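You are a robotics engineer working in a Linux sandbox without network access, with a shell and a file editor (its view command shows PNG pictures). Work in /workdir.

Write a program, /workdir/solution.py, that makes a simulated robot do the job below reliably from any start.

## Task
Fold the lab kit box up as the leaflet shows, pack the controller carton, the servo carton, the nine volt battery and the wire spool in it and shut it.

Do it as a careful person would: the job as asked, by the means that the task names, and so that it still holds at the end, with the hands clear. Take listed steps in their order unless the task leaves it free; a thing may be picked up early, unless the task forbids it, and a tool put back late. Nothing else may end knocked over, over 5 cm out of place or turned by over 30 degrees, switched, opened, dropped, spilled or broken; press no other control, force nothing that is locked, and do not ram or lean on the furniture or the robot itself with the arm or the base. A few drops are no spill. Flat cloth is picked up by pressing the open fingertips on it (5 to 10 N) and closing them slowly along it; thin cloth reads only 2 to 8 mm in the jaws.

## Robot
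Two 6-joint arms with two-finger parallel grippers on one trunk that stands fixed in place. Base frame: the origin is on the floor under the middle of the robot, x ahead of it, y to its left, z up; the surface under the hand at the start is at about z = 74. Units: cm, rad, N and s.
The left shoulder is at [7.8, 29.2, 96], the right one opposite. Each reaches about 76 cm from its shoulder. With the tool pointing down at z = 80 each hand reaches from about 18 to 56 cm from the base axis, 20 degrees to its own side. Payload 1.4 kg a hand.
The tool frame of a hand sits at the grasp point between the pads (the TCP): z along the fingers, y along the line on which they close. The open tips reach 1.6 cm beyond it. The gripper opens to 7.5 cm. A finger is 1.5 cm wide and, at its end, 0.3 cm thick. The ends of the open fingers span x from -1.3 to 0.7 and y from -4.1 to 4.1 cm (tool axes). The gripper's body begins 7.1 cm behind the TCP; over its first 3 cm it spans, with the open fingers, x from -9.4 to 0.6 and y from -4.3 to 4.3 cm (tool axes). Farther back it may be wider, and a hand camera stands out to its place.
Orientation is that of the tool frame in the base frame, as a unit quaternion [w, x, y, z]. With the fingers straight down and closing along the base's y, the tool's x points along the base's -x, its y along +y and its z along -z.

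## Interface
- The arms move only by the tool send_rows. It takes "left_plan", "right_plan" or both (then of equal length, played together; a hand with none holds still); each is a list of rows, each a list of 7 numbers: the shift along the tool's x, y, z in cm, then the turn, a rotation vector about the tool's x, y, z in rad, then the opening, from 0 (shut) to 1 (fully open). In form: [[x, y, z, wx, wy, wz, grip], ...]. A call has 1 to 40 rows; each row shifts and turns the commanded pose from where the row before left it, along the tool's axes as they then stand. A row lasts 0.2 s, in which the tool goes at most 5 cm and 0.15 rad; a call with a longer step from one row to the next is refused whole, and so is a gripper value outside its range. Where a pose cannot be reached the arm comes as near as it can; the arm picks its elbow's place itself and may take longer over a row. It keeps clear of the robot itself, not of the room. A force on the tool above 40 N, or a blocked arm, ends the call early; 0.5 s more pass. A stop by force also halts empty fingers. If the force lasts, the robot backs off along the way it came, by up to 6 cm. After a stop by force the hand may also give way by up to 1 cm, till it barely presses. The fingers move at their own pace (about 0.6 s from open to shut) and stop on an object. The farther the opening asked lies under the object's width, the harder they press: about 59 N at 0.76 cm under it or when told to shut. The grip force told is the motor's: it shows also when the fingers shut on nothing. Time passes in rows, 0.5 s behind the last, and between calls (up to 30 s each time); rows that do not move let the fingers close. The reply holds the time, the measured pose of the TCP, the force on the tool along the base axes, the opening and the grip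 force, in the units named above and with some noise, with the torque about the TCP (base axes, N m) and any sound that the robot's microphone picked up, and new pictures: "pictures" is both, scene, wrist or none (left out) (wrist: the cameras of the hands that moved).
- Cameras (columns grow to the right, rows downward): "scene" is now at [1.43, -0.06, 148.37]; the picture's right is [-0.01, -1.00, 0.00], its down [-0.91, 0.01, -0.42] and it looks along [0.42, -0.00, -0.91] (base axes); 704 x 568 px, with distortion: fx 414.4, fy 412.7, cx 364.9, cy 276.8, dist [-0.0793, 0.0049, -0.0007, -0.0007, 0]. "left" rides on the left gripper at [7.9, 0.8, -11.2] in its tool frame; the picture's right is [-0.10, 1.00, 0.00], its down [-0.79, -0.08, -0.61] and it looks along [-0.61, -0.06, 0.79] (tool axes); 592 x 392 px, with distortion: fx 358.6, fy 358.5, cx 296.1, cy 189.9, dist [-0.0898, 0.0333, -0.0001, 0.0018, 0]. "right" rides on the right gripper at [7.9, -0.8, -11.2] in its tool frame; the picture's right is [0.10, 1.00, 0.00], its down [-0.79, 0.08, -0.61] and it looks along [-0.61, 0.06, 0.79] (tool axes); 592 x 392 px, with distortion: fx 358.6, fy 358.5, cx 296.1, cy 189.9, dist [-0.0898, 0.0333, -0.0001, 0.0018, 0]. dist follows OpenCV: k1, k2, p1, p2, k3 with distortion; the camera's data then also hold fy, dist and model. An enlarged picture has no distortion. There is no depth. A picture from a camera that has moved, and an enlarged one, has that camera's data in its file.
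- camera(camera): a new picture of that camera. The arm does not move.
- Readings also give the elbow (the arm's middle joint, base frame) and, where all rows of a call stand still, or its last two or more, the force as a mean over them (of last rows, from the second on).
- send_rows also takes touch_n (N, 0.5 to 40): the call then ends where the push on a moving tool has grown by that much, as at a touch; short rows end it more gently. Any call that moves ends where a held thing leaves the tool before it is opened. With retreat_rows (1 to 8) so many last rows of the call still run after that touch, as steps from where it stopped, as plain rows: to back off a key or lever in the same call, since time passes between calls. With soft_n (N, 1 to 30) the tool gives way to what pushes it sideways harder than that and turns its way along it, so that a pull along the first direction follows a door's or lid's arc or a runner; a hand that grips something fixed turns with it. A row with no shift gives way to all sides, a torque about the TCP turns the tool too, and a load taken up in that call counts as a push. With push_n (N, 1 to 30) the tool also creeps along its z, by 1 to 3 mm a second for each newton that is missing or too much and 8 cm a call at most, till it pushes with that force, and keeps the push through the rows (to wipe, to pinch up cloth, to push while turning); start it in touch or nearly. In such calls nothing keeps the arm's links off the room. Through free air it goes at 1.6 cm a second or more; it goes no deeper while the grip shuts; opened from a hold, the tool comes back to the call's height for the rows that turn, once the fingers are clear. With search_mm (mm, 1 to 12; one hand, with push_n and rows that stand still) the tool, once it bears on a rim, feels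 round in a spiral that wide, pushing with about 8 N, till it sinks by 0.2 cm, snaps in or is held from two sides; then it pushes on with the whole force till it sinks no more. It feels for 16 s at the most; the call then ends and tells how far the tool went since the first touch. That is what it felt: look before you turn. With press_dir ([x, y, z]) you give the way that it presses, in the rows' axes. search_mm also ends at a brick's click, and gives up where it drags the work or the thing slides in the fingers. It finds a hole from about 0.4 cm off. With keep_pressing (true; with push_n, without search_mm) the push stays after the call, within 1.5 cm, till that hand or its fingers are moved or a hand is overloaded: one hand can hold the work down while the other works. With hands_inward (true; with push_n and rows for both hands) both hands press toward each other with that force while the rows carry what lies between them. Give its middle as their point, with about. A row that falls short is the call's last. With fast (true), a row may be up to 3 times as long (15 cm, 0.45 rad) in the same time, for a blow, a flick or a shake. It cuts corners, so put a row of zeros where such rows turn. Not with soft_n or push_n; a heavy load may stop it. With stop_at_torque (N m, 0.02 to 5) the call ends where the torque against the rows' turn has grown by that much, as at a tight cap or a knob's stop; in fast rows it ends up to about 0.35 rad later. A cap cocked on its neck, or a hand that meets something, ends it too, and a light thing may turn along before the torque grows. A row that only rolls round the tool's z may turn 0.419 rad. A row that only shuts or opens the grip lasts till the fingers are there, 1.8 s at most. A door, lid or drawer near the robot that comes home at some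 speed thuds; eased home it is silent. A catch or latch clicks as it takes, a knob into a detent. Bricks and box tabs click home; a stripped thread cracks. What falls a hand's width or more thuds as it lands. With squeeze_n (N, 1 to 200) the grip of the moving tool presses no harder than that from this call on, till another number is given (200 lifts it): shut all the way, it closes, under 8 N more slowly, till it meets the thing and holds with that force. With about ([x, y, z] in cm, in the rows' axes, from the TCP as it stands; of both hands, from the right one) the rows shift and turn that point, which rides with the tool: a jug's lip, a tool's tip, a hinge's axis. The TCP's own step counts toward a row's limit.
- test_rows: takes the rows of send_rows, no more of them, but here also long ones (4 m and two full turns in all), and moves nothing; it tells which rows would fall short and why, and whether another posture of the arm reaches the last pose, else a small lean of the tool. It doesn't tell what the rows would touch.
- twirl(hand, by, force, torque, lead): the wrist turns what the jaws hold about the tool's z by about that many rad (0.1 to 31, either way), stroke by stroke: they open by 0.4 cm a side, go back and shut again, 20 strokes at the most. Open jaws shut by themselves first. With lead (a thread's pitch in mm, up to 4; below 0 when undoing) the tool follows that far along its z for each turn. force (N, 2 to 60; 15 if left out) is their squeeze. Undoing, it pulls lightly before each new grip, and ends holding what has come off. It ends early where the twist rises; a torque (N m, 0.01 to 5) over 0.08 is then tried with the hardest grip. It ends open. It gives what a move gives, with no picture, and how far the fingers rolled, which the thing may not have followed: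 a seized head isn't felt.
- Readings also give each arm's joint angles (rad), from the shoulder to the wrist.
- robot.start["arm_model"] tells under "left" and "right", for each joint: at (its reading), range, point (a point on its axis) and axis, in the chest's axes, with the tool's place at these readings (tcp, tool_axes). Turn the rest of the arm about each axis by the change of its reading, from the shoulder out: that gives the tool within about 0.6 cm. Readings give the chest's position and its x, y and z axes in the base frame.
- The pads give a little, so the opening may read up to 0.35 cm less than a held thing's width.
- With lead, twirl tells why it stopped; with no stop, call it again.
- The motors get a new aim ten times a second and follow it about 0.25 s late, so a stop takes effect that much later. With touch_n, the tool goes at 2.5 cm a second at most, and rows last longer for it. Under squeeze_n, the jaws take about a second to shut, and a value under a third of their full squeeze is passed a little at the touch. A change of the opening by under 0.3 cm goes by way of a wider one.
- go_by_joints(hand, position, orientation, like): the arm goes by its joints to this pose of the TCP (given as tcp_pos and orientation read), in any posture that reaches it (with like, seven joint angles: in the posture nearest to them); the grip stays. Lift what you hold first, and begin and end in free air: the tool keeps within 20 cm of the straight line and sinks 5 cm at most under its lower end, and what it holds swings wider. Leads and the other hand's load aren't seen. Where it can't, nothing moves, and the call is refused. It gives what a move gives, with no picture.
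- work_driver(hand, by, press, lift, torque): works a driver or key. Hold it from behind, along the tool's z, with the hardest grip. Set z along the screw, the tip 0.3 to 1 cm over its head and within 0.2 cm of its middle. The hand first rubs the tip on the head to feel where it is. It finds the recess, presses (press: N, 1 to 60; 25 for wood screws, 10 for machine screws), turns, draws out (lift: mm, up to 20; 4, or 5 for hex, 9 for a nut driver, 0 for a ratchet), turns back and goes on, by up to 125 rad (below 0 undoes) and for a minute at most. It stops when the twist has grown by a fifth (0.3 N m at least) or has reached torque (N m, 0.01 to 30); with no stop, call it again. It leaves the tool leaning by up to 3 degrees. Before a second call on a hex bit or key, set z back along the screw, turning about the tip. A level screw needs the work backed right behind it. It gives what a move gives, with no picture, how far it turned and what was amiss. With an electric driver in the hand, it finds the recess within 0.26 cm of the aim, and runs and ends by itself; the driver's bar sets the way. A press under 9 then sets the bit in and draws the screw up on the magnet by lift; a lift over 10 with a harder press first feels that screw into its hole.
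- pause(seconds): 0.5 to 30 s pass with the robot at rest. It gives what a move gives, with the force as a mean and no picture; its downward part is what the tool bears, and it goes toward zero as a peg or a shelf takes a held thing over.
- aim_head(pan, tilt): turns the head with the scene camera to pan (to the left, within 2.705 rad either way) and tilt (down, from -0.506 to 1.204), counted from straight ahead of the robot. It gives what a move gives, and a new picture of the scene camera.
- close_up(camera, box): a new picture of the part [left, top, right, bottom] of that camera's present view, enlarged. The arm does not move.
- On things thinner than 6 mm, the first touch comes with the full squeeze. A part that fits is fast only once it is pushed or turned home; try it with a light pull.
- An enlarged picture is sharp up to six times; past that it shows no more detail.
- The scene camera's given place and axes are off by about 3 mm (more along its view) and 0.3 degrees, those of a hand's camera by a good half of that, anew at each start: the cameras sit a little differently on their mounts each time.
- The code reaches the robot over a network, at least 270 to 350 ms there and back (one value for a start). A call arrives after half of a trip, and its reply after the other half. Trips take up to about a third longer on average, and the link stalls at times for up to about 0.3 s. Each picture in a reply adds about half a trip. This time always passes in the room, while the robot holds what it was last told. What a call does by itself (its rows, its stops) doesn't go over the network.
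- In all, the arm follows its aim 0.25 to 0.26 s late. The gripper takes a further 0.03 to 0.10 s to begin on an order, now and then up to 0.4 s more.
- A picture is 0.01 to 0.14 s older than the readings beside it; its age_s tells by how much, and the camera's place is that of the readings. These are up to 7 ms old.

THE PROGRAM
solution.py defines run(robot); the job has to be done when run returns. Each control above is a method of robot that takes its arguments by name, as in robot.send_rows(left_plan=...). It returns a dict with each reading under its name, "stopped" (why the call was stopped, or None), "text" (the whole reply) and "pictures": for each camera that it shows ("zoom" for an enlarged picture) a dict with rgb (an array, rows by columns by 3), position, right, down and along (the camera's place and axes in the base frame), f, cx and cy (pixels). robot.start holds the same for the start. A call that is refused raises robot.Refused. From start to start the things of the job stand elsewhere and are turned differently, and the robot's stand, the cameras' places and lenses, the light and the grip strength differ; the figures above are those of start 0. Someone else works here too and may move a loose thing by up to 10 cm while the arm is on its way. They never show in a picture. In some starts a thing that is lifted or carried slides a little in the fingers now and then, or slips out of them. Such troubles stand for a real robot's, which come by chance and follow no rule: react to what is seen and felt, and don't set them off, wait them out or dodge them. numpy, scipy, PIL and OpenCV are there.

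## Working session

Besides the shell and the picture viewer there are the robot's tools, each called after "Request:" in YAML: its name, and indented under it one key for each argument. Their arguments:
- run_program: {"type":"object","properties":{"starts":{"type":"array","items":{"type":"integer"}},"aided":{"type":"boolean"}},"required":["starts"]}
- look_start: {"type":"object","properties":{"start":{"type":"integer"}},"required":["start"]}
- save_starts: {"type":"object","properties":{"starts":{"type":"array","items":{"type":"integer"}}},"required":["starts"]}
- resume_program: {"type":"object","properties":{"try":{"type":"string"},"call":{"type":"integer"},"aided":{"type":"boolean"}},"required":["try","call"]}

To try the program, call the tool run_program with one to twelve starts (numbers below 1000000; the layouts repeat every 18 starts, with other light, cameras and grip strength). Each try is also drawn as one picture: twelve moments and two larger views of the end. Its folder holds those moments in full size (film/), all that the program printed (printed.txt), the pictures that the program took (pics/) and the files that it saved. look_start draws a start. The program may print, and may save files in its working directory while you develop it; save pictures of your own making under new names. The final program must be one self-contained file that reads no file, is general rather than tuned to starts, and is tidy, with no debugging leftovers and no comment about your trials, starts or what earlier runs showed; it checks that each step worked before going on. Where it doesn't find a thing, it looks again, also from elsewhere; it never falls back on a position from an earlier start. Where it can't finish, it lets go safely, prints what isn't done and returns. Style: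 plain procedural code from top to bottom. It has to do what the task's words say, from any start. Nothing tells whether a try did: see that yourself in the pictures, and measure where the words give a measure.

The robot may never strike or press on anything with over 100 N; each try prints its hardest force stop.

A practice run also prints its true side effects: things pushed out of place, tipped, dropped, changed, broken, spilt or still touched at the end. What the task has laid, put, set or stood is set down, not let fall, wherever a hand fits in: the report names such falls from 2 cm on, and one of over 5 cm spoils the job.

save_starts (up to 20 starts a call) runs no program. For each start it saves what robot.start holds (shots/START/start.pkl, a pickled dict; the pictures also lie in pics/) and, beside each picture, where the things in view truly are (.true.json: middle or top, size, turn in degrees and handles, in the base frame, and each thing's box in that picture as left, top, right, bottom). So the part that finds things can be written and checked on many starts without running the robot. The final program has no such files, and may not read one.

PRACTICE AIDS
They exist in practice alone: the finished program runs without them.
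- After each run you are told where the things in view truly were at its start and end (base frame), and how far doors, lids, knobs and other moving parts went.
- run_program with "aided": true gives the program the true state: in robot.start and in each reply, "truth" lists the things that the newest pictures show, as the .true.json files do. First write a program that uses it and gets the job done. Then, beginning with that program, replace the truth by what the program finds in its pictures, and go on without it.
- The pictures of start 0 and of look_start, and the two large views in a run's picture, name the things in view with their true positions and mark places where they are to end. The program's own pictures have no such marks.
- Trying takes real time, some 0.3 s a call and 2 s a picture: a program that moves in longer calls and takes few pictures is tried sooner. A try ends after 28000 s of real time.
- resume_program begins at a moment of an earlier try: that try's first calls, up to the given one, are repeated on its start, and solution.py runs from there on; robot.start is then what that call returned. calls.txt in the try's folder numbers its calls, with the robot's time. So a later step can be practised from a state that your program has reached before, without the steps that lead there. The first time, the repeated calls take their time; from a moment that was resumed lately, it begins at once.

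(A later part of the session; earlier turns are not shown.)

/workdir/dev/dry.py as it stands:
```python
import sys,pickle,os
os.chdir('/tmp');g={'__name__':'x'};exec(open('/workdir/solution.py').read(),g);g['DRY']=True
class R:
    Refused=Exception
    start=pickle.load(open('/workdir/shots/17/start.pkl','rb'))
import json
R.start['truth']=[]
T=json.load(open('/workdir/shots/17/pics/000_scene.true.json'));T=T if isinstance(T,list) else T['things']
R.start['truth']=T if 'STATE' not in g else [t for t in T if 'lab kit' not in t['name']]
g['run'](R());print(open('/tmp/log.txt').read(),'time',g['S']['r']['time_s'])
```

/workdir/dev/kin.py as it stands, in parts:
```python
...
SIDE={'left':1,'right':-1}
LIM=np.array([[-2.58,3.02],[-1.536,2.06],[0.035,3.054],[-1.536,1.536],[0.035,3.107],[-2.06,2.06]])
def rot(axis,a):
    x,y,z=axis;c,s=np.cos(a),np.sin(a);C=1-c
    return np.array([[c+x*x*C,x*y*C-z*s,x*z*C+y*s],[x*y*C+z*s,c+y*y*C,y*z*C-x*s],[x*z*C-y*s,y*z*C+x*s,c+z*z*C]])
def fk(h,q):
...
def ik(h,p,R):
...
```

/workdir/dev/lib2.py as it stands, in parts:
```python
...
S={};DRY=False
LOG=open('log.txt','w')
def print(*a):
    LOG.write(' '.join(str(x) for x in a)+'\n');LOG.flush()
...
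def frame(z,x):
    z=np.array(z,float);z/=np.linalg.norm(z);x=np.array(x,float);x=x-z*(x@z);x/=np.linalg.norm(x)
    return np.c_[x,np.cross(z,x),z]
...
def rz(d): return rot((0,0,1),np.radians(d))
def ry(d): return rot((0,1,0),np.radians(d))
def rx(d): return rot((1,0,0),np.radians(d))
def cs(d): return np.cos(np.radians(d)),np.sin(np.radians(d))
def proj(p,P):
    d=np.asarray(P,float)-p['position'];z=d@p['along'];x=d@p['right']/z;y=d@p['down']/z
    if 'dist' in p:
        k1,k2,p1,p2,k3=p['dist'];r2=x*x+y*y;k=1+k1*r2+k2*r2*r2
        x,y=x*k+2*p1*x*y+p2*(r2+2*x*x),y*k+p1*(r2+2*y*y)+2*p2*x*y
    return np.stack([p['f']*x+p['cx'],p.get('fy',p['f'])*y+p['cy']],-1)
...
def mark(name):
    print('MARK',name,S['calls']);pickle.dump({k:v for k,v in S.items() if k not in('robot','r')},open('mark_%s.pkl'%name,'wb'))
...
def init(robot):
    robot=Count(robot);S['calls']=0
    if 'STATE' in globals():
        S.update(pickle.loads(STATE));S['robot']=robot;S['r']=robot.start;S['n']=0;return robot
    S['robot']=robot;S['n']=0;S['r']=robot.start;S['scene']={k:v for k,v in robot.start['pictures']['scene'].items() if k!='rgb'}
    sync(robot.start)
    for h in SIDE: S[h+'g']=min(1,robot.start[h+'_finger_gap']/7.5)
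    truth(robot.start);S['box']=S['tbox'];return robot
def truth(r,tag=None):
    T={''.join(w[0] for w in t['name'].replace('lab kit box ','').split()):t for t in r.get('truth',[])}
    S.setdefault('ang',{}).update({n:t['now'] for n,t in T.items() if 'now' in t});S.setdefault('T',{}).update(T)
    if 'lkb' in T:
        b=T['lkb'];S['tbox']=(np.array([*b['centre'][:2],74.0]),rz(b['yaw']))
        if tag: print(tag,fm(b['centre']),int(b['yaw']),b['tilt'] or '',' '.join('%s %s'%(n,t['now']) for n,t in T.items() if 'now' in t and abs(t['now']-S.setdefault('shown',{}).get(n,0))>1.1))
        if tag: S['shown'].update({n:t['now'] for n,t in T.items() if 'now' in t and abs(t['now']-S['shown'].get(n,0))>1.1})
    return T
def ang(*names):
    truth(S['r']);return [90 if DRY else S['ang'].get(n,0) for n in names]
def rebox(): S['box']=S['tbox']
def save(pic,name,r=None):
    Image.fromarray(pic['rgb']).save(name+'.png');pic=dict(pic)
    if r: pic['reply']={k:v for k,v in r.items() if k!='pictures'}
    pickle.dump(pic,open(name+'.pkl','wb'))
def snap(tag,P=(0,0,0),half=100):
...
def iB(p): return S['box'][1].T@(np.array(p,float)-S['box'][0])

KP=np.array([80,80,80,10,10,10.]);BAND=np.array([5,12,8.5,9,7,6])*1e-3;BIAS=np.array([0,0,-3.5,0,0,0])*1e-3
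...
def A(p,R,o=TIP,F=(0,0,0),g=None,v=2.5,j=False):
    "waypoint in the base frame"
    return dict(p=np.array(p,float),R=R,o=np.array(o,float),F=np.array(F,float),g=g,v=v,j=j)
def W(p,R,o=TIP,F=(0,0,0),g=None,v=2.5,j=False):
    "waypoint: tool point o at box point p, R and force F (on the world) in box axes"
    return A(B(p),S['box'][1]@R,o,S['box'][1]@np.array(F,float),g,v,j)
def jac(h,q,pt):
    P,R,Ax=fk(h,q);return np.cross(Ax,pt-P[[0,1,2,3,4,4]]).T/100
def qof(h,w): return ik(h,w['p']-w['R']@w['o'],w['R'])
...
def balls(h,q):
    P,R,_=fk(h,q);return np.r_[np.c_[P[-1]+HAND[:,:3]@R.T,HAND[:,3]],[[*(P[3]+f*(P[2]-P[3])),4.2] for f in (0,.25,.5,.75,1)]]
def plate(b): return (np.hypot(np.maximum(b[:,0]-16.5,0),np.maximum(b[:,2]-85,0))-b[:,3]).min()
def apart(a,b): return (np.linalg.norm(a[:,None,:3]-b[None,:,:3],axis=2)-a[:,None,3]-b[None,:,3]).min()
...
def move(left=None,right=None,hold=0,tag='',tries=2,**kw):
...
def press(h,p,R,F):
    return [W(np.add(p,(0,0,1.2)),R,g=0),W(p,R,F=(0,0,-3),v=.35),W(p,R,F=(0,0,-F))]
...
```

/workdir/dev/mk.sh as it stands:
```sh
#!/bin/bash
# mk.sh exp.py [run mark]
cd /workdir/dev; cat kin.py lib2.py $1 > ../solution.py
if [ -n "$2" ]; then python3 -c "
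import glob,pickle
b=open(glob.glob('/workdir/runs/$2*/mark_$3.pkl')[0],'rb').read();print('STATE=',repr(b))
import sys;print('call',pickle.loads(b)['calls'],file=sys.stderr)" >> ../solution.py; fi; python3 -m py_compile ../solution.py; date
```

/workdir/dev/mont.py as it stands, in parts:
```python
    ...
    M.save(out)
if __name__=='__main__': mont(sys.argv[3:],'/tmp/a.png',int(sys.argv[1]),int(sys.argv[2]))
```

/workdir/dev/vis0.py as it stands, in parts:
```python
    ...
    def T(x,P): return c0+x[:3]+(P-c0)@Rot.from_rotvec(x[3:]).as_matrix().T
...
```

```bash
cd /workdir/dev; cat > st3.py <<'EOF'
Z=np.array([0,0,1.])
def lean(d,t): return rot(np.cross(Z,np.array(d,float)/np.linalg.norm(d)),np.radians(t))
def hold_down(o,p,R,F=20):
    move(**{o:[W(np.add(p,(0,0,8)),R,g=0,j=True,v=4)]+press(o,p,R,F)})
def let_up(o,p,R,z=9): return [W(p,R),W(np.add(p,(0,0,z)),R)]
def az(a): return frame([0,0,-1],[*cs(a),0])
def away(h): return A((30,36*SIDE[h],90),lean((0,SIDE[h],0),10)@az(180),v=4.5,j=True,g=0)
def drag(h,p,R,poses,g=.4):
    p=np.array(p,float)
    move(**{h:[W(p+6*Z,R,g=g,j=True,v=4),W(p,R,v=1.2),W(p,R,g=0)]},hold=4,tag='take')
    for c,yaw in poses:
        S['box']=(np.array([*c,74.]),rz(yaw));move(**{h:W(p+.1*Z,R,v=1.2)},hold=2,tag='drag')
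    move(**{h:[W(p,R,g=g)]*4+[W(p+6*Z,R)]},tag='drop');rebox()
def ear(h,s,e,flip,a0,a1,wait=15):
    c=np.array([9.65*s,7.31*e,0]);tag='lr'[s>0]+'fb'[e>0]+'e';M=lambda a:ry(1*s)@rz(s*e*a)
    R=az(90*e*flip);a2=min(88,a1-20)
    def P(a,g,dz=0,v=1): return W(c+M(a)@(0,4*e,4)+dz*Z,M(a)@R,g=g,v=v)
    move(**{h:[dict(P(a0,.5,4,4),j=True),P(a0,.5,v=1.5),P(a0,.25),P(a0,.25),P(a0,0)]},hold=3)
    move(**{h:[P(a,0) for a in np.linspace(a0,a1,int((a1-a0)/14)+2)[1:]]},hold=wait,tag=tag)
    move(**{h:[P(a,0) for a in np.linspace(a1,a2,6)[1:]]+[P(a2,.35)]*3+[P(a2,.35,4,2)]},tag=tag+' rel')
class Edge:
    def __init__(s,c,d,L,R0): s.c=np.array(c,float);s.d=np.array(d,float);s.L=L;s.R0=R0
    def P(s,r,z,t,Fr=0,Fz=0,v=.5,up=0,g=.45):
        o=(.6*np.sign(np.round(-s.R0[2,0],2)),3.75*g*np.sign(s.R0[:,1]@s.d),1.6-up)
        return W(s.c+r*s.d+z*Z,lean(s.d,t)@s.R0,o,-Fr*s.d+Fz*Z,g=g,v=v)
    def arc(s,a,r,t,Fr,Ft,v=.4,**k):
        x,n=cs(a);return s.P(r*x+.14*n,r*n+.14-.14*x,t,Fr*x+Ft*n,-Fr*n+Ft*x,v,**k)
def crack(h,E,Fr,M,o,hp,HR,tag):
    P,arc,L=E.P,E.arc,E.L;Ft=M/L
    move(**{h:[dict(P(L+1.1,7,14,v=4),j=True),P(L+1.1,1,14,v=2),P(L+1.1,0,14,0,-2.5,.35),P(L,0,14,.7*Fr,-2.5,.4),P(L,0,14,Fr,-2.5)]},tag=tag+' in')
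    move(**{h:[arc(2,L,14,Fr,.25*Ft,.3),arc(10,L,14,Fr,.7*Ft,.35),arc(22,L,16,Fr,Ft),arc(35,L,18,Fr,Ft),arc(50,L,20,.9*Fr,.9*Ft)],o:[W(hp,HR,F=.4*Fr*E.d-20*Z)]},hold=10,tag=tag+' lift')
def fold(h,E,Fr,M,o,hp,HR,over,Fo,tag,wait=25):
    P,arc,L=E.P,E.arc,E.L;Ft=.7*M/(L-1.2)
    crack(h,E,Fr,M,o,hp,HR,tag)
    move(**{h:[arc(35,L,20,1,0,.8),arc(30,L+.9,22,0,0,.8),arc(27,L+.9,25,0,0,.8,up=1.2)],o:W(hp,HR,F=-15*Z)},tag=tag+' out')
    move(**{h:[arc(30,L,25,2,1,up=1.2),arc(45,L,25,2,.7*Ft,.5,up=1.2),arc(65,L,25,1,.8*Ft,.6,up=1.2),arc(80,L-1.2,25,0,Ft,.6)]},tag=tag+' up')
    move(**{h:[arc(a,L-1.2,t,0,Ft,.7) for a,t in ((100,25),(120,20),(135,15)) if a<over]+[arc(over,L-1.2,15,0,Fo or Ft,.7)]},hold=wait,tag=tag+' over')
    move(**{h:[arc(a,L-1.2,t,0,0,1.2) for a,t in ((125,15),(100,20),(70,20)) if a<over]+[P(2,8,20,v=2)]},tag=tag+' rel')
HR=lean((.3,1,0),28)@az(10);hp=np.array((0,3,.28))
def front(h,o,R0):
    E=Edge((0,-7.65,0),(0,-1,0),11.15,R0);L=E.L;P,arc=E.P,E.arc
    crack(h,E,6.5,28,o,hp,HR,'front')
    move(**{h:[arc(35,L,20,0,0,1),arc(32,L+1.5,20,0,0,1),P(L+1.5,8,25,v=2),P(L+2.5,8,30,g=0,v=1),P(L+2.5,1.5,45,g=0,v=2)],o:W(hp,HR,F=-15*Z)},tag='out')
    if ang('fw')[0]<12: return
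    move(**{h:[arc(12,L-1.5,45,0,0,1.2,g=0),arc(30,L-1.8,45,0,2,.7,g=0),arc(47,L-2,45,0,2.5,.7,g=0),arc(65,L-2.5,35,0,2.5,.7,g=0),arc(80,L-3,35,0,2.5,.7,g=0)]},tag='80')
    def P(v,z,t,F=(0,0),g=0,sp=.6): return W((0,v,z),lean((0,-1,0),t)@R0,(0,3.75*g*np.sign(R0[1,1]),1.6),(0,*F),g=g,v=sp)
    def a2(a,t,F,r=4.4,gap=None):
        x,n=cs(a);v=-7.65+.67*a/180+r*n+.15*x;z=5.45+r*x+.15*n
        return P(v,z,t,F,min(.85,(v+7.9)/cs(t)[0]/7.5 if gap is None else gap/7.5))
    move(**{h:[P(-9,7.9,35,(2,0),g) for g in (0,.1,.2,.3,.4,.5,.6,.7,.8)]},tag='open')
    move(**{h:[a2(0,35,(2,0),3.6,gap=6),a2(10,35,(4,-.5),4.1,gap=6),a2(45,35,(4.5,-4),gap=6),a2(70,30,(2.5,-5),gap=6),a2(90,25,(1,-5.5))]},tag='r90')
    move(**{h:[a2(100,20,(1,-5.5)),a2(110,15,(1,-5.5)),a2(120,10,(1.5,-5.5)),a2(130,5,(2,-5))]},tag='r130')
    move(**{h:[a2(140,0,(2,-5)),a2(150,0,(2,-4)),a2(160,0,(2,-3))]},tag='r160')
    move(**{h:[a2(170,0,(2,-2)),a2(180,0,(2,-2)),P(-6.85,1.5,0,(1,-2),.11)]},hold=3,tag='pinch');mark('pinch')
    for F in (6,10,15): move(**{h:P(-6.85,1.3,0,(0,-F),.11)},hold=3,tag='F%d'%F)
    snap('home',(0,-5,0),60)
    move(**{h:[P(-6.85,1.5,0,g=.11)]+[P(-6,1.5,0,g=.35)]*3+[P(-6,8,0,g=.35,sp=2)]},tag='free');return ang('fw')[0]>80
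def ears():
    Rh=lean((.3,1,0),22)@az(20);ph=np.array((0,10.5,.28));hold_down('right',ph,Rh,15)
    ear('left',-1,-1,1,-42,142);ear('left',1,-1,1,-42,55,8);ear('left',1,-1,-1,20,142)
    move(right=let_up('right',ph,Rh));rebox()
    HL=lean((.3,-1,0),22)@az(-20);hl=np.array((0,-11,.28));move(right=away('right'),left=W(hl+9*Z,HL,g=0,j=True));hold_down('left',hl,HL,15)
    ear('right',-1,1,1,-42,142);ear('right',1,1,1,-42,55,8);ear('right',1,1,-1,20,142)
    move(left=let_up('left',hl,HL));rebox();mark('ears')
def lidwork():
    HL=lean((.4,-1,0),30)@az(-30);p=np.array((-3,18,.28));move(right=away('right'));hold_down('left',p,HL,20)
    fold('right',Edge((9.19,21.8,0),(1,0,0),4.55,az(90)),8,19,'left',p,HL,155,0,'rlw')
    move(left=let_up('left',p,HL));rebox();move(right=away('right'))
    drag('left',(0,-7.3,3),az(0),[((31,4),-180)])
    p=np.array((2,18,.28));hold_down('left',p,HL,20)
    fold('right',Edge((-9.19,21.8,0),(-1,0,0),4.55,az(90)),8,19,'left',p,HL,155,0,'llw')
    move(left=let_up('left',p,HL));rebox();p=np.array((0,18,.28));hold_down('left',p,HL,20)
    fold('right',Edge((0,27.29,0),(0,1,0),4.63,az(0)),10,26,'left',p,HL,155,0,'lf')
    move(left=let_up('left',p,HL));rebox();move(right=away('right'),left=away('left'));snap('lid',(0,12,0),110);mark('lid')
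EOF
cat st3.py - > e21.py <<'EOF'
def run(robot):
    robot=init(robot);truth(robot.start);rebox()
    ears();move(left=away('left'),right=W(hp+9*Z,HR,g=0,j=True));hold_down('right',hp,HR,20);rebox()
    ok=front('left','right',az(0))
    move(right=let_up('right',hp,HR));rebox();move(right=away('right'),left=away('left'));snap('front',half=75);mark('front')
    if ok: lidwork()
EOF
./mk.sh e21.py 034 turned; python3 dry.py
```

```text
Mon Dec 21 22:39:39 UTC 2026
MARK ears 55
MARK pinch 55
MARK front 55
STRAIN left  3 (-6.9,9.3,-9.9)
STRAIN left rlw lift 0 (-9.7,9.5,-9.9)
CLEAR rlw out plate 0.1 (2) apart 5.0 (0) low 3.9
CLEAR rlw up plate 0.3 (0) apart 4.3 (3) low 4.8
CLEAR rlw over plate 4.8 (0) apart 0.8 (3) low 5.4
CLEAR  plate -0.1 (1) apart 18.1 (0) low 3.9
CLEAR llw lift plate -0.1 (0) apart 4.7 (1) low 3.9
CLEAR llw out plate -0.1 (0) apart 5.3 (0) low 3.9
CLEAR llw over plate 17.6 (3) apart -1.7 (3) low 5.4
CLEAR llw rel plate 18.2 (0) apart -0.9 (0) low 6.1
CLEAR  plate -0.1 (0) apart 3.4 (1) low 3.9
CLEAR  plate 1.9 (2) apart 1.4 (0) low 3.9
CLEAR lf over plate 4.4 (3) apart 1.4 (3) low 5.4
MARK lid 55
 time 289.79999999999995call 55
```

```bash
cd /workdir/dev; cat > pl.py <<'EOF'
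def ease(h,w):
    "how far inside the arm's limits a waypoint lies (1 = enough), and the arm's spheres"
    q,m=qof(h,w)
    if m<0: return m*10,None
    qc=q+(jac(h,q,w['p']).T@w['F'])*(1/KP+FLEX);P,R,_=fk(h,qc);b=balls(h,q)
    strain=(15-np.linalg.norm(P[-1]+R@w['o']-w['p']))/2
    return min(m/.12,(qc-LIM[:,0]).min()/.12,(LIM[:,1]-qc).min()/.12,ik(h,P[-1],R)[1]/.12,plate(b)/1.5,strain,(b[2:,2]-b[2:,3]).min()-76),b
def off_tray(b):
    p=(b[:,:3]-S['box'][0])@S['box'][1]
    return (np.linalg.norm(np.maximum(np.abs(p)-(9.8,8.5,5.6),0),axis=1)-b[:,3]).min()
def plan_fold(c,d,L,shifts,spots,Fr,tray,hands=SIDE):
    d=np.array(d,float);e=np.cross(Z,d);found=[]
    for h in hands:
        for flip in (1,-1):
            for t in (0,12,-12,22,-22):
                for k in shifts:
                    E=Edge(c+k*e,d,L,lean(e,t)@frame(-Z,flip*e));s=2;bs=[]
                    for w in (E.arc(155,L-1.2,15,0,6),E.arc(30,L+.9,25,0,0,up=1.2),E.arc(22,L,16,Fr,4),E.P(L+1.1,0,14),E.arc(80,L-1.2,25,0,4)):
                        m,b=ease(h,w);s=min(s,m)
                        if s<0: break
                        bs.append(b)
                        if tray: s=min(s,off_tray(b)/.7)
                    if s>=0: found.append((s-abs(t)/60-abs(k)/20,h,E,np.vstack(bs),(flip,t,k)))
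    best=(-9,)
    for s,h,E,bs,info in sorted(found,key=lambda f:-f[0])[:6]:
        if s<best[0]: break
        o='left' if h=='right' else 'right'
        for p in spots:
            p=np.array(p,float)+info[2]*e;home=iB((6,30*SIDE[o],0))-p;a0=np.degrees(np.arctan2(home[1],home[0]))
            for da in (0,-40,40):
                for t in (22,35):
                    for ca in (-75,0,75):
                        R=lean((*cs(a0+da),0),t)@az(a0+ca);m,b=ease(o,W(p,R,F=.4*Fr*d-20*Z))
                        if min(s,m)<=best[0] or b is None: continue
                        m=min(s,m,apart(b,bs)/2,off_tray(b)/.7 if tray else 9)
                        if m>best[0]: best=(m,h,E,o,p,R,info+(da,t,ca))
    return best
EOF
cat > s1.py <<'EOF'
import sys
exec(open('kin.py').read());exec(open('lib2.py').read().replace("open('log.txt','w')","sys.stdout"));exec(open('st3.py').read());exec(open('pl.py').read())
import multiprocessing as mp
def f(a):
    x,y,yaw=a;S['box']=(np.array([x,y,74.]),rz(yaw));out=[]
    for s in (1,-1): out.append(plan_fold((9.19*s,21.8,0),(s,0,0),4.55,(0,),[(-4*s,21,.28),(-3*s,17,.28),(-3*s,25,.28)],8,True))
    out.append(plan_fold((0,27.29,0),(0,1,0),4.63,(0,),[(0,15.5,.28),(4,17,.28),(-4,17,.28)],10,True))
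    return a,[(round(b[0],1),b[1][0]) if b[0]>0 else None for b in out]
G=[(x,y,yaw) for yaw in (-90,-120,-150,-165,-180,-195,-210,-240,-270) for x in (28,32,36,40,44,48,52) for y in (-4,4,12,20)]
t=time.time()
for a,r in mp.Pool(2).map(f,G):
    if sum(v is not None for v in r)>=2 or (a[2]==-180 and any(r)): print(a,*[('%.1f%s'%v if v else '-') for v in r])
print(time.time()-t)
EOF
OMP_NUM_THREADS=1 python3 s1.py
```

```text
(28, -4, -90) 1.8r 1.8l -
(28, 4, -90) 1.8r 1.8l -
(28, 12, -90) 1.6r 1.6l -
(32, -4, -90) 1.6r 1.6l -
(32, 4, -90) 1.6r 1.6l -
(32, 12, -90) 0.2r 1.1l -
(36, -4, -90) 1.0r 1.3l -
(36, 4, -90) 1.3r 1.0l -
(28, 4, -120) 1.8r 1.6l -
(28, 12, -120) 1.8r 1.6l -
(28, 20, -120) 1.8r 1.6l -
(32, 12, -120) 1.8r 0.8l -
(32, 20, -120) 1.8r 1.4l -
(28, -4, -150) 0.5r - 1.8r
(28, 4, -150) 1.1r - 1.8r
(28, 12, -150) 1.1r - 1.8r
(28, 20, -150) 1.1r 1.4l 1.8r
(32, 4, -150) 1.6r - 1.8r
(32, 12, -150) 1.8r - 1.8r
(32, 20, -150) 1.8r - 1.8r
(36, 4, -150) 0.4r - 1.8r
(36, 12, -150) 1.7r - 1.8r
(36, 20, -150) 1.8r - 1.6r
(40, 12, -150) 1.3r - 1.6r
(40, 20, -150) 1.6r - 1.6r
(28, -4, -165) - 0.2r 1.7r
(28, 20, -165) - 0.3l 1.6r
(32, 4, -165) 0.5r - 1.8r
(32, 12, -165) 1.0r - 1.8r
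(32, 20, -165) 0.2l - 1.8r
(36, 4, -165) 0.9l - 1.8r
(36, 12, -165) 1.6r - 1.8r
(36, 20, -165) 1.8r - 1.8r
(40, 12, -165) 1.2r - 1.7r
(40, 20, -165) 1.7r - 1.8r
(44, 12, -165) 0.2l - 1.7r
(44, 20, -165) 1.2r - 1.7r
(48, 12, -165) 0.1l - 1.4r
(48, 20, -165) 0.9r - 1.4r
(28, -4, -180) - 0.6r 1.0r
(28, 4, -180) - 0.6r 1.0r
(28, 12, -180) - 0.7r 1.0r
(28, 20, -180) - 0.5r 1.0r
(32, -4, -180) - 1.0r 1.4r
(32, 4, -180) - 1.0r 1.6r
(32, 12, -180) - 1.0r 1.6r
(32, 20, -180) - - 1.3r
(36, -4, -180) - - 1.6r
(36, 4, -180) - 0.0r 1.7r
(36, 12, -180) - 0.2r 1.7r
(36, 20, -180) - - 1.7r
(40, -4, -180) - - 0.9r
(40, 4, -180) 1.3l - 1.7r
(40, 12, -180) 1.3r - 1.7r
(40, 20, -180) 1.6r - 1.7r
(44, -4, -180) - - 0.5r
(44, 4, -180) 1.0l - 1.7r
(44, 12, -180) 1.3l - 1.7r
(44, 20, -180) 1.5l - 1.7r
(48, 4, -180) - - 1.5r
(48, 12, -180) 1.3l - 1.7r
(48, 20, -180) 1.1l - 1.6r
(52, 4, -180) - - 0.5r
(52, 12, -180) 1.0l - 1.7r
(52, 20, -180) 0.7l - 1.5r
(28, -4, -195) - 0.4r 0.2r
(28, 4, -195) - 0.2r 0.2r
(28, 12, -195) - 0.2r 0.2r
(28, 20, -195) - 0.1r 0.2r
(32, -4, -195) - 0.4r 0.6r
(32, 4, -195) - 0.6r 0.6r
(32, 12, -195) - 0.4r 0.6r
(32, 20, -195) - 0.3r 0.6r
(36, -4, -195) - 1.5r 1.0r
(36, 4, -195) - 1.8r 1.0r
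(36, 12, -195) - 1.8r 1.0r
(36, 20, -195) - 1.6r 1.0r
(40, -4, -195) - 1.0r 1.4r
(40, 4, -195) - 1.6r 1.6r
(40, 12, -195) - 1.6r 1.6r
(40, 20, -195) - 0.5r 1.7r
(44, -4, -195) 0.2l 0.1r 1.4r
(44, 4, -195) 0.2l 0.3r 1.7r
(44, 12, -195) 0.2r - 1.6r
(44, 20, -195) 0.3r - 1.7r
(48, 4, -195) 1.6l - 1.5r
(48, 12, -195) 1.6l - 1.7r
(48, 20, -195) 1.8l - 1.7r
(52, 4, -195) 1.6l - 1.3r
(52, 12, -195) 1.6l - 1.7r
(52, 20, -195) 1.6l - 1.8r
(36, -4, -210) - 0.9r 0.2r
(36, 4, -210) - 0.6r 0.2r
(36, 12, -210) - 1.0r 0.2r
(36, 20, -210) - 0.2r 0.2r
(40, -4, -210) - 1.8r 0.6r
(40, 4, -210) - 1.8r 0.6r
(40, 12, -210) - 1.8r 0.6r
(40, 20, -210) - 1.8r 0.6r
(44, -4, -210) - 1.8r 1.0r
(44, 4, -210) - 1.8r 1.0r
(44, 12, -210) 0.2l 1.8r 1.0r
(44, 20, -210) 0.2l 1.8r 1.0r
(48, -4, -210) 0.0l 1.6r 1.2r
(48, 4, -210) 0.2l 1.6r 1.7r
(48, 12, -210) 1.0l 1.6r 1.7r
(48, 20, -210) 1.0l 1.6r 1.7r
(52, -4, -210) 1.6l 0.3r 0.9r
(52, 4, -210) 1.8l 0.5r 1.8r
(52, 12, -210) 1.8l - 1.8r
(52, 20, -210) 1.8l - 1.8r
(48, -4, -240) 0.6l 1.8r -
(48, 4, -240) 0.6l 1.8r -
(48, 12, -240) 0.6l 1.8r -
(48, 20, -240) 0.6l 1.8r -
(52, -4, -240) 1.0l 1.8r 0.9r
(52, 4, -240) 1.0l 1.8r 0.9r
(52, 12, -240) 1.0l 1.8r 0.9r
(52, 20, -240) 1.0l 1.8r 0.3r
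(44, -4, -270) 0.6l 0.6r -
(44, 4, -270) 0.6l 0.6r -
(44, 12, -270) 0.6l 0.6r -
(44, 20, -270) 0.6l 0.6r -
(48, -4, -270) 1.0l 1.0r -
(48, 4, -270) 1.0l 1.0r -
(48, 12, -270) 1.0l 1.0r -
(48, 20, -270) 1.0l 1.0r -
(52, -4, -270) 1.7l 1.7r -
(52, 4, -270) 1.7l 1.7r -
(52, 12, -270) 1.7l 1.7r -
(52, 20, -270) 1.7l 1.7r -
62.8567316532135
```

```bash
cd /workdir/dev; cat vis0.py cal0.py; python3 - <<'EOF'
import pickle,numpy as np,cv2
from PIL import Image,ImageDraw
exec(open('kin.py').read());exec(open('lib2.py').read().replace("open('log.txt','w')","__import__('sys').stdout"))
M=Image.new('RGB',(6*330,3*260))
for i in range(18):
    p=pickle.load(open(f'/workdir/shots/{i}/start.pkl','rb'))['pictures']['scene']
    X,Y=np.meshgrid(np.linspace(90,3,260),np.linspace(55,-55,330),indexing='ij')
    uv=proj(p,np.stack([X,Y,X*0+74],-1)).astype(np.float32)
    im=Image.fromarray(cv2.remap(p['rgb'],uv[...,0],uv[...,1],cv2.INTER_LINEAR));d=ImageDraw.Draw(im)
    for x in (20,30,60): r=(90-x)*259/87;d.line([(0,r),(330,r)],fill=(255,0,0))
    d.text((3,3),str(i),fill=(255,255,0));M.paste(im,(330*(i%6),260*(i//6)))
M.save('/tmp/a.png')
EOF
```

```text
import numpy as np,cv2,pickle,glob,sys
from kin import *
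from scipy.ndimage import map_coordinates as mc
np.set_printoptions(precision=2,suppress=True,linewidth=200)
def proj(p,P):
    d=np.asarray(P,float)-p['position'];z=d@p['along'];x=d@p['right']/z;y=d@p['down']/z
    if 'dist' in p:
        k1,k2,p1,p2,k3=p['dist'];r2=np.minimum(x*x+y*y,2);k=1+k1*r2+k2*r2*r2
        x,y=x*k+2*p1*x*y+p2*(r2+2*x*x),y*k+p1*(r2+2*y*y)+2*p2*x*y
    return np.where((z>1)[...,None],np.stack([p['f']*x+p['cx'],p.get('fy',p['f'])*y+p['cy']],-1),-1e4)
CH=[[(0,-18.8),(3.55,-18.8)],[(3.75,-19.13),(6.95,-19.13)],[(7.15,-18.8),(9.1,-18.8),(9.36,-14)],[(10.2,-13.38),(13.85,-13.38),(14.8,-11.5),(14.8,-7.6)],[(14.97,-7.3),(14.97,7.3)],[(14.8,7.6),(14.8,11.5),(13.85,13.38),(12,13.38)],[(11.85,15.3),(12.9,16.9),(13.74,18.55),(13.74,25),(9.6,26.64)],[(8.62,27.6),(7.59,31.92),(0,31.92)]]
def outline(step=.5):
    P=[];N=[]
    for c in CH:
        for a,b in zip(c,c[1:]):
            a,b=np.array(a,float),np.array(b,float);L=np.linalg.norm(b-a);n=max(1,int(L/step));t=(b-a)/L
            for f in (np.arange(n)+.5)/n:
                for s in (1,-1):
                    p=a+f*(b-a);P.append([s*p[0],p[1],.28]);N.append([s*t[1],-t[0],0])
    return np.array(P),np.array(N)
OP,ON=outline()
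def cardness(rgb):
    f=cv2.GaussianBlur(rgb.astype(np.float32),(0,0),.7)+2;c=np.log(f[...,0]/f[...,2]);g=f.mean(2)
    dark=cv2.morphologyEx((g<80).astype(np.uint8),cv2.MORPH_OPEN,np.ones((5,5)));dark=cv2.dilate(dark,np.ones((5,5)))>0
    v=c[~dark];lo,hi=np.percentile(v,[10,70])
    for _ in range(8): t=(lo+hi)/2;lo,hi=np.median(v[v<t]),np.median(v[v>=t])
    C=np.clip((c-lo)/(hi-lo),0,1);gc=np.median(g[(C>.8)&~dark]);C*=np.clip((g/gc-.4)/.35,0,1)
    return C,dark
def sample(I,uv,c=0): return mc(I,[uv[...,1],uv[...,0]],order=1,cval=c)
def fit(pic,o,R,free=range(6),prior=(1,1,1,.07,.07,.07),show=None):
    "rigid correction (about the camera) of the model"
    C,dark=cardness(pic['rgb']);bad=dark.astype(np.float32);c0=np.array(pic['position']);pic={k:np.array(v) for k,v in pic.items() if k in('position','right','down','along','f','fy','cx','cy','dist')}
    P=o+OP@R.T;N=ON@R.T
    def T(x,P): return c0+x[:3]+(P-c0)@Rot.from_rotvec(x[3:]).as_matrix().T
    a,b=proj(pic,P-.7*N),proj(pic,P+.7*N);Cb=np.where(dark,0,C-.5)
    best=max(((sample(Cb,a+(i,j)).sum()-sample(Cb,b+(i,j)).sum(),i,j) for i in range(-48,49,4) for j in range(-48,49,4)))
    x=np.r_[0,0,0,(best[1]*pic['down']-best[2]*pic['right'])/pic['f']]
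    for rad in (16,12,8,6,4,3,3):
        uv=proj(pic,T(x,P));t=proj(pic,T(x,P+.05*np.cross(R[:,2],N)))-uv;n=np.c_[t[:,1],-t[:,0]];n/=np.linalg.norm(n,axis=1)[:,None]+1e-9
        n*=np.sign(((proj(pic,T(x,P+.05*N))-uv)*n).sum(1))[:,None]
        s=np.arange(-rad-2,rad+2.1,.5);Q=uv[:,None]+s[:,None]*n[:,None];V=sample(C,Q);M=sample(bad,Q,1)>.1
        G=np.where(M[:,:-8]|M[:,8:],0,V[:,:-8]-V[:,8:]);k=G.argmax(1);ok=G.max(1)>.55
        d=s[k]+np.array([np.trapezoid((v[i:i+9]-v[i+8])/max(.1,v[i]-v[i+8]),dx=.5) for v,i in zip(V,k)])
        J=np.stack([((proj(pic,T(x+1e-4*e,P))-uv)*n).sum(1)/1e-4 for e in np.eye(6)],1)[ok];d=d[ok];dx=np.zeros(6)
        for it in range(6):
            w=1/(1+((d-J@dx)/(rad/4))**2);H=(J.T*w)@J/4+np.diag(1/np.array(prior)**2);dx=np.linalg.solve(H,(J.T*w)@d/4-x/np.array(prior)**2)
        x=x+dx
    if show:
        im=cv2.resize(pic_rgb[0],None,fx=2,fy=2)
        for u,k in zip(proj(pic,T(x,P)),ok): cv2.circle(im,(int(2*u[0]+.5),int(2*u[1]+.5)),1,(0,255,0) if k else (255,0,0),-1)
        cv2.imwrite(show,im[...,::-1])
    return x,H,ok.sum(),np.median(abs(d-J@dx))
pic_rgb=[None]
if __name__=='__main__':
  for run in sys.argv[1:]:
    out=[]
    for f in sorted(glob.glob('../runs/%s/p??_[lr]*.pkl'%run)):
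        pic=pickle.load(open(f,'rb'));h=f.split('_')[-1][:-4];b=[t for t in pic['reply']['truth'] if t['name']=='lab kit box'][0];pic_rgb[0]=pic['rgb']
        x,H,n,res=fit(pic,np.array([*b['centre'][:2],74.]),rot((0,0,1),np.radians(b['yaw'])),show='/tmp/f%s.png'%f.split('/')[-1][1:3])
        r=pic['last'];c0=np.array(pic['position']);Q=Rot.from_rotvec(x[3:]).as_matrix();p=np.array(r[h+'_tcp_pos'])
        tp=c0+Q.T@(p-c0-x[:3]);q=np.delete(r[h+'_joint angles'],2);R=Rot.from_quat(r[h+'_orientation'],scalar_first=True).as_matrix()
        sd=np.sqrt(np.diag(np.linalg.inv(H)))
        print(h[0],q,'dp',tp-p,'dw(tool)',np.degrees(-R.T@x[3:]),n,'%.2f'%res,'sd %.2f'%np.linalg.norm(sd[:3]))
        out.append((h,q,p,R,c0,x,H))
    pickle.dump(out,open('/tmp/cal_%s.pkl'%run,'wb'))
from vis0 import *
for run in ('015_start17','015_start1'):
  out=pickle.load(open('/tmp/cal_%s.pkl'%run,'rb'))
  for h in SIDE:
    O=[o for o in out if o[0]==h];rows=[];ql=None
    for _,q,p,R,c0,x,H in O:
        P,_,A=fk(h,q);piv=P[[0,1,2,3,4,4]]
        Jq=np.r_[np.cross(A,c0-piv).T,A.T]       # camera twist per joint offset
        sg=np.zeros(6) if ql is None else np.sign(q-ql);ql=q
        grav=sum(m*np.cross(A,c-piv)[:,2]*(np.arange(6)<=k) for m,c,k in((1.5,(P[1]+P[2])/2,1),(1,(P[2]+P[3])/2,2),(.4,P[3],3),(.4,P[4],4),(.7,P[4]+R@[0,0,6],5)))*-.098
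        rows.append((Jq,np.kron(np.eye(2),R),Jq*sg,Jq*grav,np.r_[np.eye(3),np.zeros((3,3))],-x,H,p-c0))
    for name,use,sd in(('off',[0],[.03]),('off+cam',[0,1],[.03,[.15]*3+[.003]*3]),('+back',[0,1,2],[.03,[.15]*3+[.003]*3,.005]),('+grav+T',[0,1,2,3,4],[.03,[.15]*3+[.003]*3,.005,.003,.1])):
        X=[np.hstack([r[k] for k in use]) for r in rows];pr=np.concatenate([np.ones(rows[0][k].shape[1])*s for k,s in zip(use,sd)])
        Hs=[np.linalg.inv(np.linalg.inv(r[6])/16+np.diag([.03]*3+[.001]*3)**2) for r in rows]
        b=np.linalg.solve(sum(x.T@H@x for x,H in zip(X,Hs))+np.diag(pr**-2.),sum(x.T@H@r[5] for x,H,r in zip(X,Hs,rows)))
        E=np.array([r[5]-x@b for x,r in zip(X,rows)]);dp=np.array([e[:3]+np.cross(e[3:],r[7]) for e,r in zip(E,rows)])
        print(run,h[0],name,'rms',dp.std(0),np.degrees(E[:,3:]).std(0),'off',np.degrees(b[:6]))
        if name=='+grav+T':print('     cam',b[6:9],np.degrees(b[9:12]),'back',np.degrees(b[12:18]),'grav',b[18:24]*1e3,b[24:])
```

View /tmp/a.png

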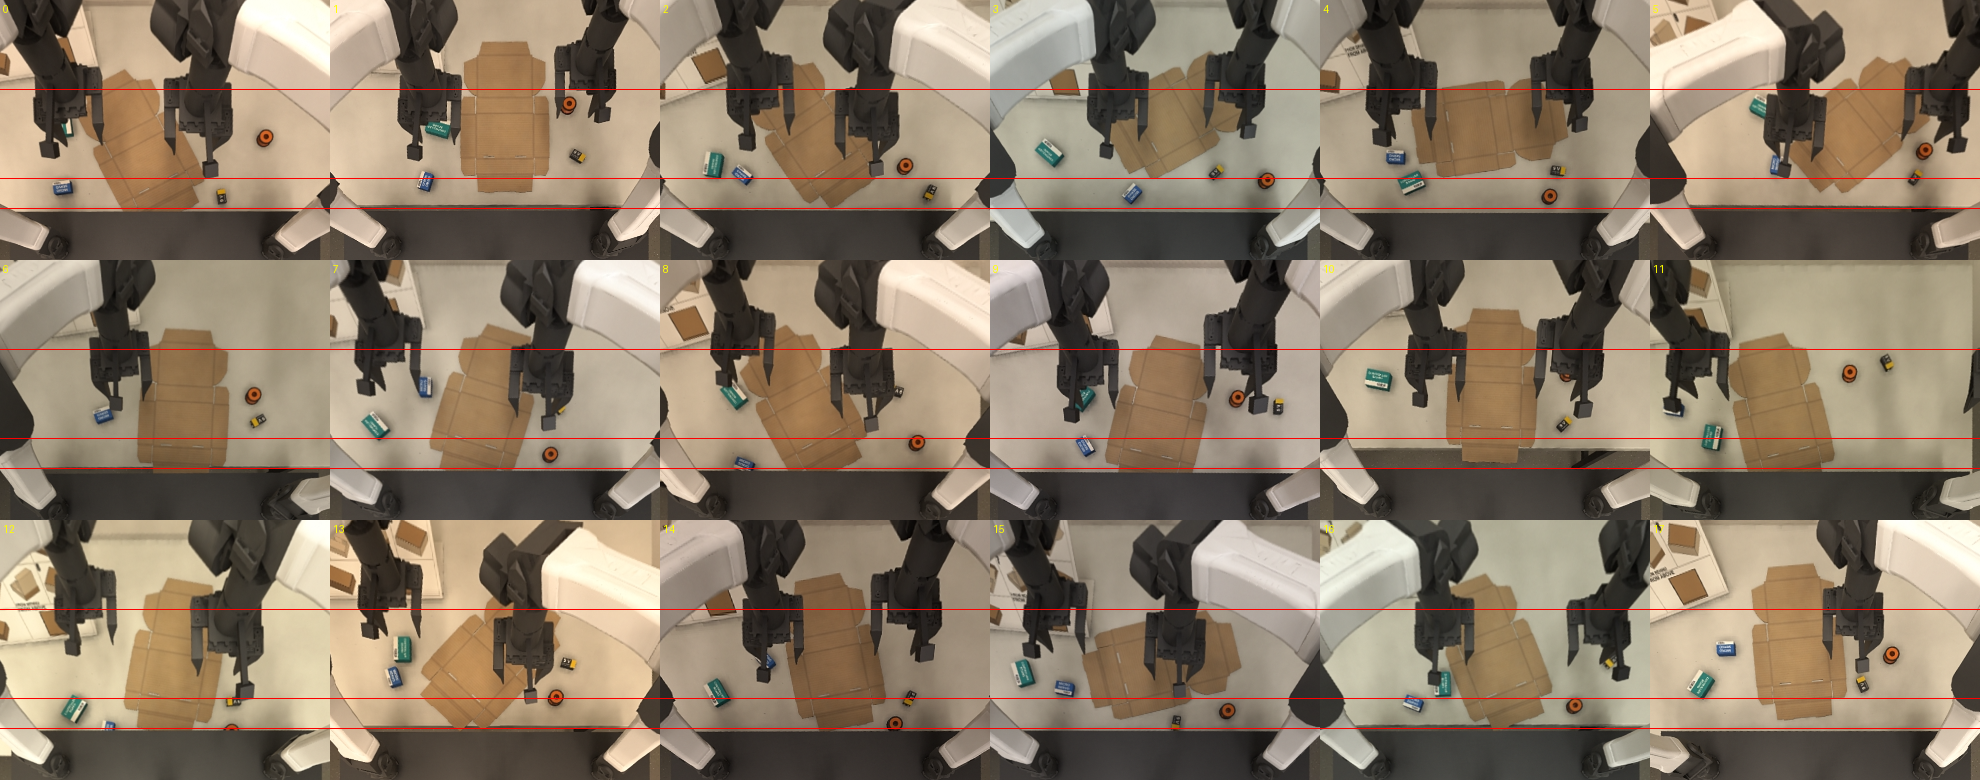

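```bash
cd /workdir/dev; python3 - <<'EOF'
s=open('st3.py').read();s=s[:s.index('def lidwork')]
s+='''def planned(c,d,L,spots,Fr,M,tag):
    m,h,E,o,p,R,info=plan_fold(c,d,L,(0,),spots,Fr,True);print(tag,m,h,p,info)
    move(**{h:away(h)});hold_down(o,p,R,20);rebox()
    fold(h,E,Fr,M,o,p,R,155,0,tag);move(**{o:let_up(o,p,R)});rebox()
def lidwork():
    drag('left',(0,-7.3,3.5),az(0),[((37,13),-155)])
    s=1;planned((9.19*s,21.8,0),(s,0,0),4.55,[(-4*s,21,.28),(-3*s,17,.28),(-3*s,25,.28)],8,19,'rlw');move(right=away('right'))
    drag('left',(0,-7.3,3.5),az(0),[((39.5,6),-195)])
    s=-1;planned((9.19*s,21.8,0),(s,0,0),4.55,[(-4*s,21,.28),(-3*s,17,.28),(-3*s,25,.28)],8,19,'llw')
    planned((0,27.29,0),(0,1,0),4.63,[(0,15.5,.28),(4,17,.28),(-4,17,.28)],10,26,'lf')
    move(right=away('right'),left=away('left'));snap('lid',(0,12,0),110);mark('lid')
def close():
    HL=lean((0,-1,0),30)@az(0);p=np.array((0,-.8,.28));hold_down('left',p,HL,12);R0=az(0);V=(0,1,0)
    def G(a,g,dz=0,v=1.5): return W((0,7.65,.14)+rx(a)@(0,19.64,3.6+dz),rx(a)@R0,g=g,v=v)
    move(right=[dict(G(0,.45,5,4),j=True),G(0,.45),G(0,.2),G(0,0)],hold=3,tag='flap')
    move(right=[G(a,0) for a in (10,20,30,40)],hold=10,tag='lift')
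    move(right=[G(30,0),G(22,0)]+[G(22,.45)]*3+[G(22,.45,4),W((0,31,14),R0,g=0,v=3),W((0,30,2,),lean(V,45)@R0,v=3)],tag='around')
    def U(a,r,t,F,z=.14,v=1.2,b=0):
        x,n=cs(a);X,N=cs(a+b);return W((0,7.65+r*x+.4*n,z+r*n-.4*x),lean(V,t)@R0,F=(0,-F*N,F*X),v=v)
    move(right=[U(8,19,50,0),U(22,17.5,50,1),U(45,17.5,45,1.5),U(65,18,40,1.5),U(88,18.3,35,1.5)],tag='up');snap('up',(0,3,5),90)
    move(right=[U(100,13,35,2,5.46),U(114,12.8,35,2,5.46)],hold=5,tag='114')
    move(left=[W(p,HL),W(p+13*(-HL[:,2]),HL),W((0,-11,10),lean((0,-1,0),50)@R0)],tag='off');snap('off',(0,3,5),90)
    move(right=[U(130,12,30,1.5,5.46),U(145,11,25,1.5,5.46),U(158,10,20,1.5,5.46)],tag='158');snap('158',(0,0,5),70)
    T=lean((0,-1,0),50)@R0
    move(left=[W((0,-9,8.2),T),W((0,-5.8,8.2),T,F=(0,1,0),v=.6)],tag='tuck')
    move(right=U(170,10,20,2,5.46,.4),left=W((0,-6.3,6.4),T,F=(0,1,0)),tag='170');snap('170',(0,0,5),70)
    move(left=[W((0,-10,7.5),T),away('left')]);move(right=[U(179,11,20,4,5.46,.4)],tag='179');move(right=[U(180,12,20,10,5.46,.4)],hold=3,tag='180');snap('180',(0,0,5),70)
    move(right=[U(180,12,20,0,5.46),W((0,-3,14),lean(V,20)@R0),away('right')]);snap('shut',(0,0,5),70);mark('shut')
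'''
open('st3.py','w').write(s)
EOF
cat st3.py pl.py - > e21.py <<'EOF'
def run(robot):
    robot=init(robot);truth(robot.start);rebox()
    ears();move(left=away('left'),right=W(hp+9*Z,HR,g=0,j=True));hold_down('right',hp,HR,20);rebox()
    ok=front('left','right',az(0))
    move(right=let_up('right',hp,HR));rebox();move(right=away('right'),left=away('left'));snap('front',half=75);mark('front')
    if ok: lidwork();close()
EOF
./mk.sh e21.py 034 turned; python3 dry.py
```

```text
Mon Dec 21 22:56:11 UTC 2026
MARK ears 55
MARK pinch 55
MARK front 55
rlw 1.593686779835764 right [-3.   17.    0.28] (1, 12, 0, -40, 22, 0)
llw 1.6333333333333333 right [ 4.   21.    0.28] (-1, -22, 0, -40, 22, -75)
lf 1.5782098148499415 right [ 0.   15.5   0.28] (-1, 0, 0, 0, 22, 75)
MARK lid 55
UNREACH right lift 3 1 [0.59 0.77 1.25 1.58 1.94 0.94] -0.045310254769161507
UNREACH right around 0 1 [0.62 0.85 1.12 1.7  1.96 0.98] -0.16531673211507547
MARK shut 55
 time 357.5call 55
```

```bash
cd /workdir/dev; python3 - <<'EOF'
s=open('st3.py').read()
s=s.replace("def G(a,g,dz=0,v=1.5): return W((0,7.65,.14)+rx(a)@(0,19.64,3.6+dz),rx(a)@R0,g=g,v=v)","def G(a,g,dz=0,v=1.5): return W((0,7.65,.14)+rx(a)@(0,19.64,0)+rx(.7*a)@(0,0,2.4+dz),rx(.7*a)@R0,g=g,v=v)")
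s=s.replace("for a in (10,20,30,40)],hold=10","for a in (10,20,30,37)],hold=15").replace("[G(30,0),G(22,0)]+[G(22,.45)]*3+[G(22,.45,4),W((0,31,14)","[G(28,0),G(17,0)]+[G(17,.45)]*3+[G(17,.45,4),W((0,31,12)").replace("W((0,30,2,)","W((0,30,1.5)").replace("U(8,19,50,0),U(22","U(6,19,50,0),U(22")
open('st3.py','w').write(s)
s=open('e21.py').read();open('e21.py','w').write(open('st3.py').read()+open('pl.py').read()+s[s.index('def run('):])
EOF
./mk.sh e21.py 034 turned; python3 dry.py
```

```text
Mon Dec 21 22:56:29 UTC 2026
MARK ears 55
MARK pinch 55
MARK front 55
rlw 1.593686779835764 right [-3.   17.    0.28] (1, 12, 0, -40, 22, 0)
llw 1.6333333333333333 right [ 4.   21.    0.28] (-1, -22, 0, -40, 22, -75)
lf 1.5782098148499415 right [ 0.   15.5   0.28] (-1, 0, 0, 0, 22, 75)
MARK lid 55
MARK shut 55
 time 358.5call 55
```

Request:
resume_program:
  try: "034_start17"
  call: 55
  aided: true

```text
start 17: the program ran to its end; ended at 337 s after 33 calls; force stops 0; side effects: none; picture: runs/038_start17/film.png
truly, at the start (base frame, cm): lab kit box middle [42.3, 5.2, 74.1], turned -85.0 degrees; controller carton middle [34.1, 37.4, 75.0], turned 147.0 degrees; lab kit box inside top [42.5, 5.3, 74.3], turned -85.0 degrees; servo carton middle [45.9, 29.2, 75.0], turned 92.0 degrees; nine volt battery middle [34.3, -15.4, 74.8], turned 24.0 degrees; wire spool middle [43.7, -24.8, 75.0], turned -83.0 degrees; lab kit box right front ear middle [33.2, -7.9, 74.1], turned to -0.0 degrees (shut 90.0, open 0.0); lab kit box right side middle [43.4, -7.0, 74.1], turned to 0.0 degrees (shut 90.0, open 0.0); lab kit box front wall middle [32.0, 4.3, 74.1], turned to -0.0 degrees (shut 90.0, open 0.0); lab kit box wall top middle [29.0, 4.0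, 74.1], turned to -0.0 degrees (shut 90.0, open 0.0); lab kit box inner wall middle [26.1, 3.8, 74.1], turned to -0.0 degrees (shut 90.0, open 0.0); lab kit box right back ear middle [53.6, -6.1, 74.1], turned to 0.0 degrees (shut 90.0, open 0.0); lab kit box left front ear middle [31.0, 16.6, 74.1], turned to -0.0 degrees (shut 90.0, open 0.0); lab kit box back wall middle [52.6, 6.2, 74.1], turned to -0.0 degrees (shut 90.0, open 0.0); lab kit box left side middle [41.2, 17.5, 74.1], turned to 0.0 degrees (shut 90.0, open 0.0); lab kit box right lid wing middle [63.7, -4.1, 74.1], turned to 0.0 degrees (shut 90.0, open 0.0)
truly, at the end (base frame, cm): lab kit box middle [37.0, 4.3, 74.1], turned -180.0 degrees; controller carton middle [34.1, 37.4, 75.0], turned 147.0 degrees; lab kit box inside top [37.0, 4.1, 74.3], turned -180.0 degrees; servo carton middle [45.9, 29.2, 75.0], turned 92.0 degrees; nine volt battery middle [28.0, -43.2, 74.8], turned 0.0 degrees; wire spool middle [38.3, -43.1, 75.0], turned -179.0 degrees; lab kit box lid flap middle [37.3, -25.2, 74.1], turned to 0.0 degrees (shut 90.0, open 0.0); lab kit box inner wall middle [36.9, 20.5, 74.2], turned to -0.1 degrees (shut 90.0, open 0.0); lab kit box wall top middle [36.9, 17.6, 74.2], turned to -0.1 degrees (shut 90.0, open 0.0); lab kit box right lid wing middle [26.0, -16.3, 74.2], turned to 0.0 degrees (shut 90.0, open 0.0); lab kit box right front ear middle [30.1, 12.1, 76.9], turned to 79.7 degrees (shut 90.0, open 0.0); lab kit box lid middle [37.2, -15.8, 74.2], turned to -0.1 degrees (shut 90.0, open 0.0); lab kit box front wall middle [36.9, 14.6, 74.2], turned to 0.2 degrees (shut 90.0, open 0.0); lab kit box left front ear middle [43.7, 12.1, 76.8], turned to 81.3 degrees (shut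 90.0, open 0.0); lab kit box left lid wing middle [48.4, -16.1, 74.2], turned to 0.0 degrees (shut 90.0, open 0.0); lab kit box right side middle [27.3, 4.2, 76.8], turned to 88.6 degrees (shut 90.0, open 0.0)
truly, parts that move: lab kit box right front ear turns from 90 (shut) to 0 (open) degrees: -0 at the start, -42.6 to 141 on the way, 79.7 at the end; lab kit box right side turns from 90 (shut) to 0 (open) degrees: 0 at the start, 0 to 94.1 on the way, 88.6 at the end; lab kit box front wall turns from 90 (shut) to 0 (open) degrees: -0 at the start, -0.1 to 0.3 on the way, 0.2 at the end; lab kit box wall top turns from 90 (shut) to 0 (open) degrees: -0 at the start, -0.1 to 0.5 on the way, -0.1 at the end; lab kit box inner wall turns from 90 (shut) to 0 (open) degrees: -0 at the start, -0.1 to -0 on the way, -0.1 at the end; lab kit box right back ear turns from 90 (shut) to 0 (open) degrees: 0 at the start, -42.3 to 142.2 on the way, 80.5 at the end; lab kit box left front ear turns from 90 (shut) to 0 (open) degrees: -0 at the start, -41.8 to 142 on the way, 81.3 at the end; lab kit box back wall turns from 90 (shut) to 0 (open) degrees: -0 at the start, -0.6 to 0.9 on the way, 0.1 at the end
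```

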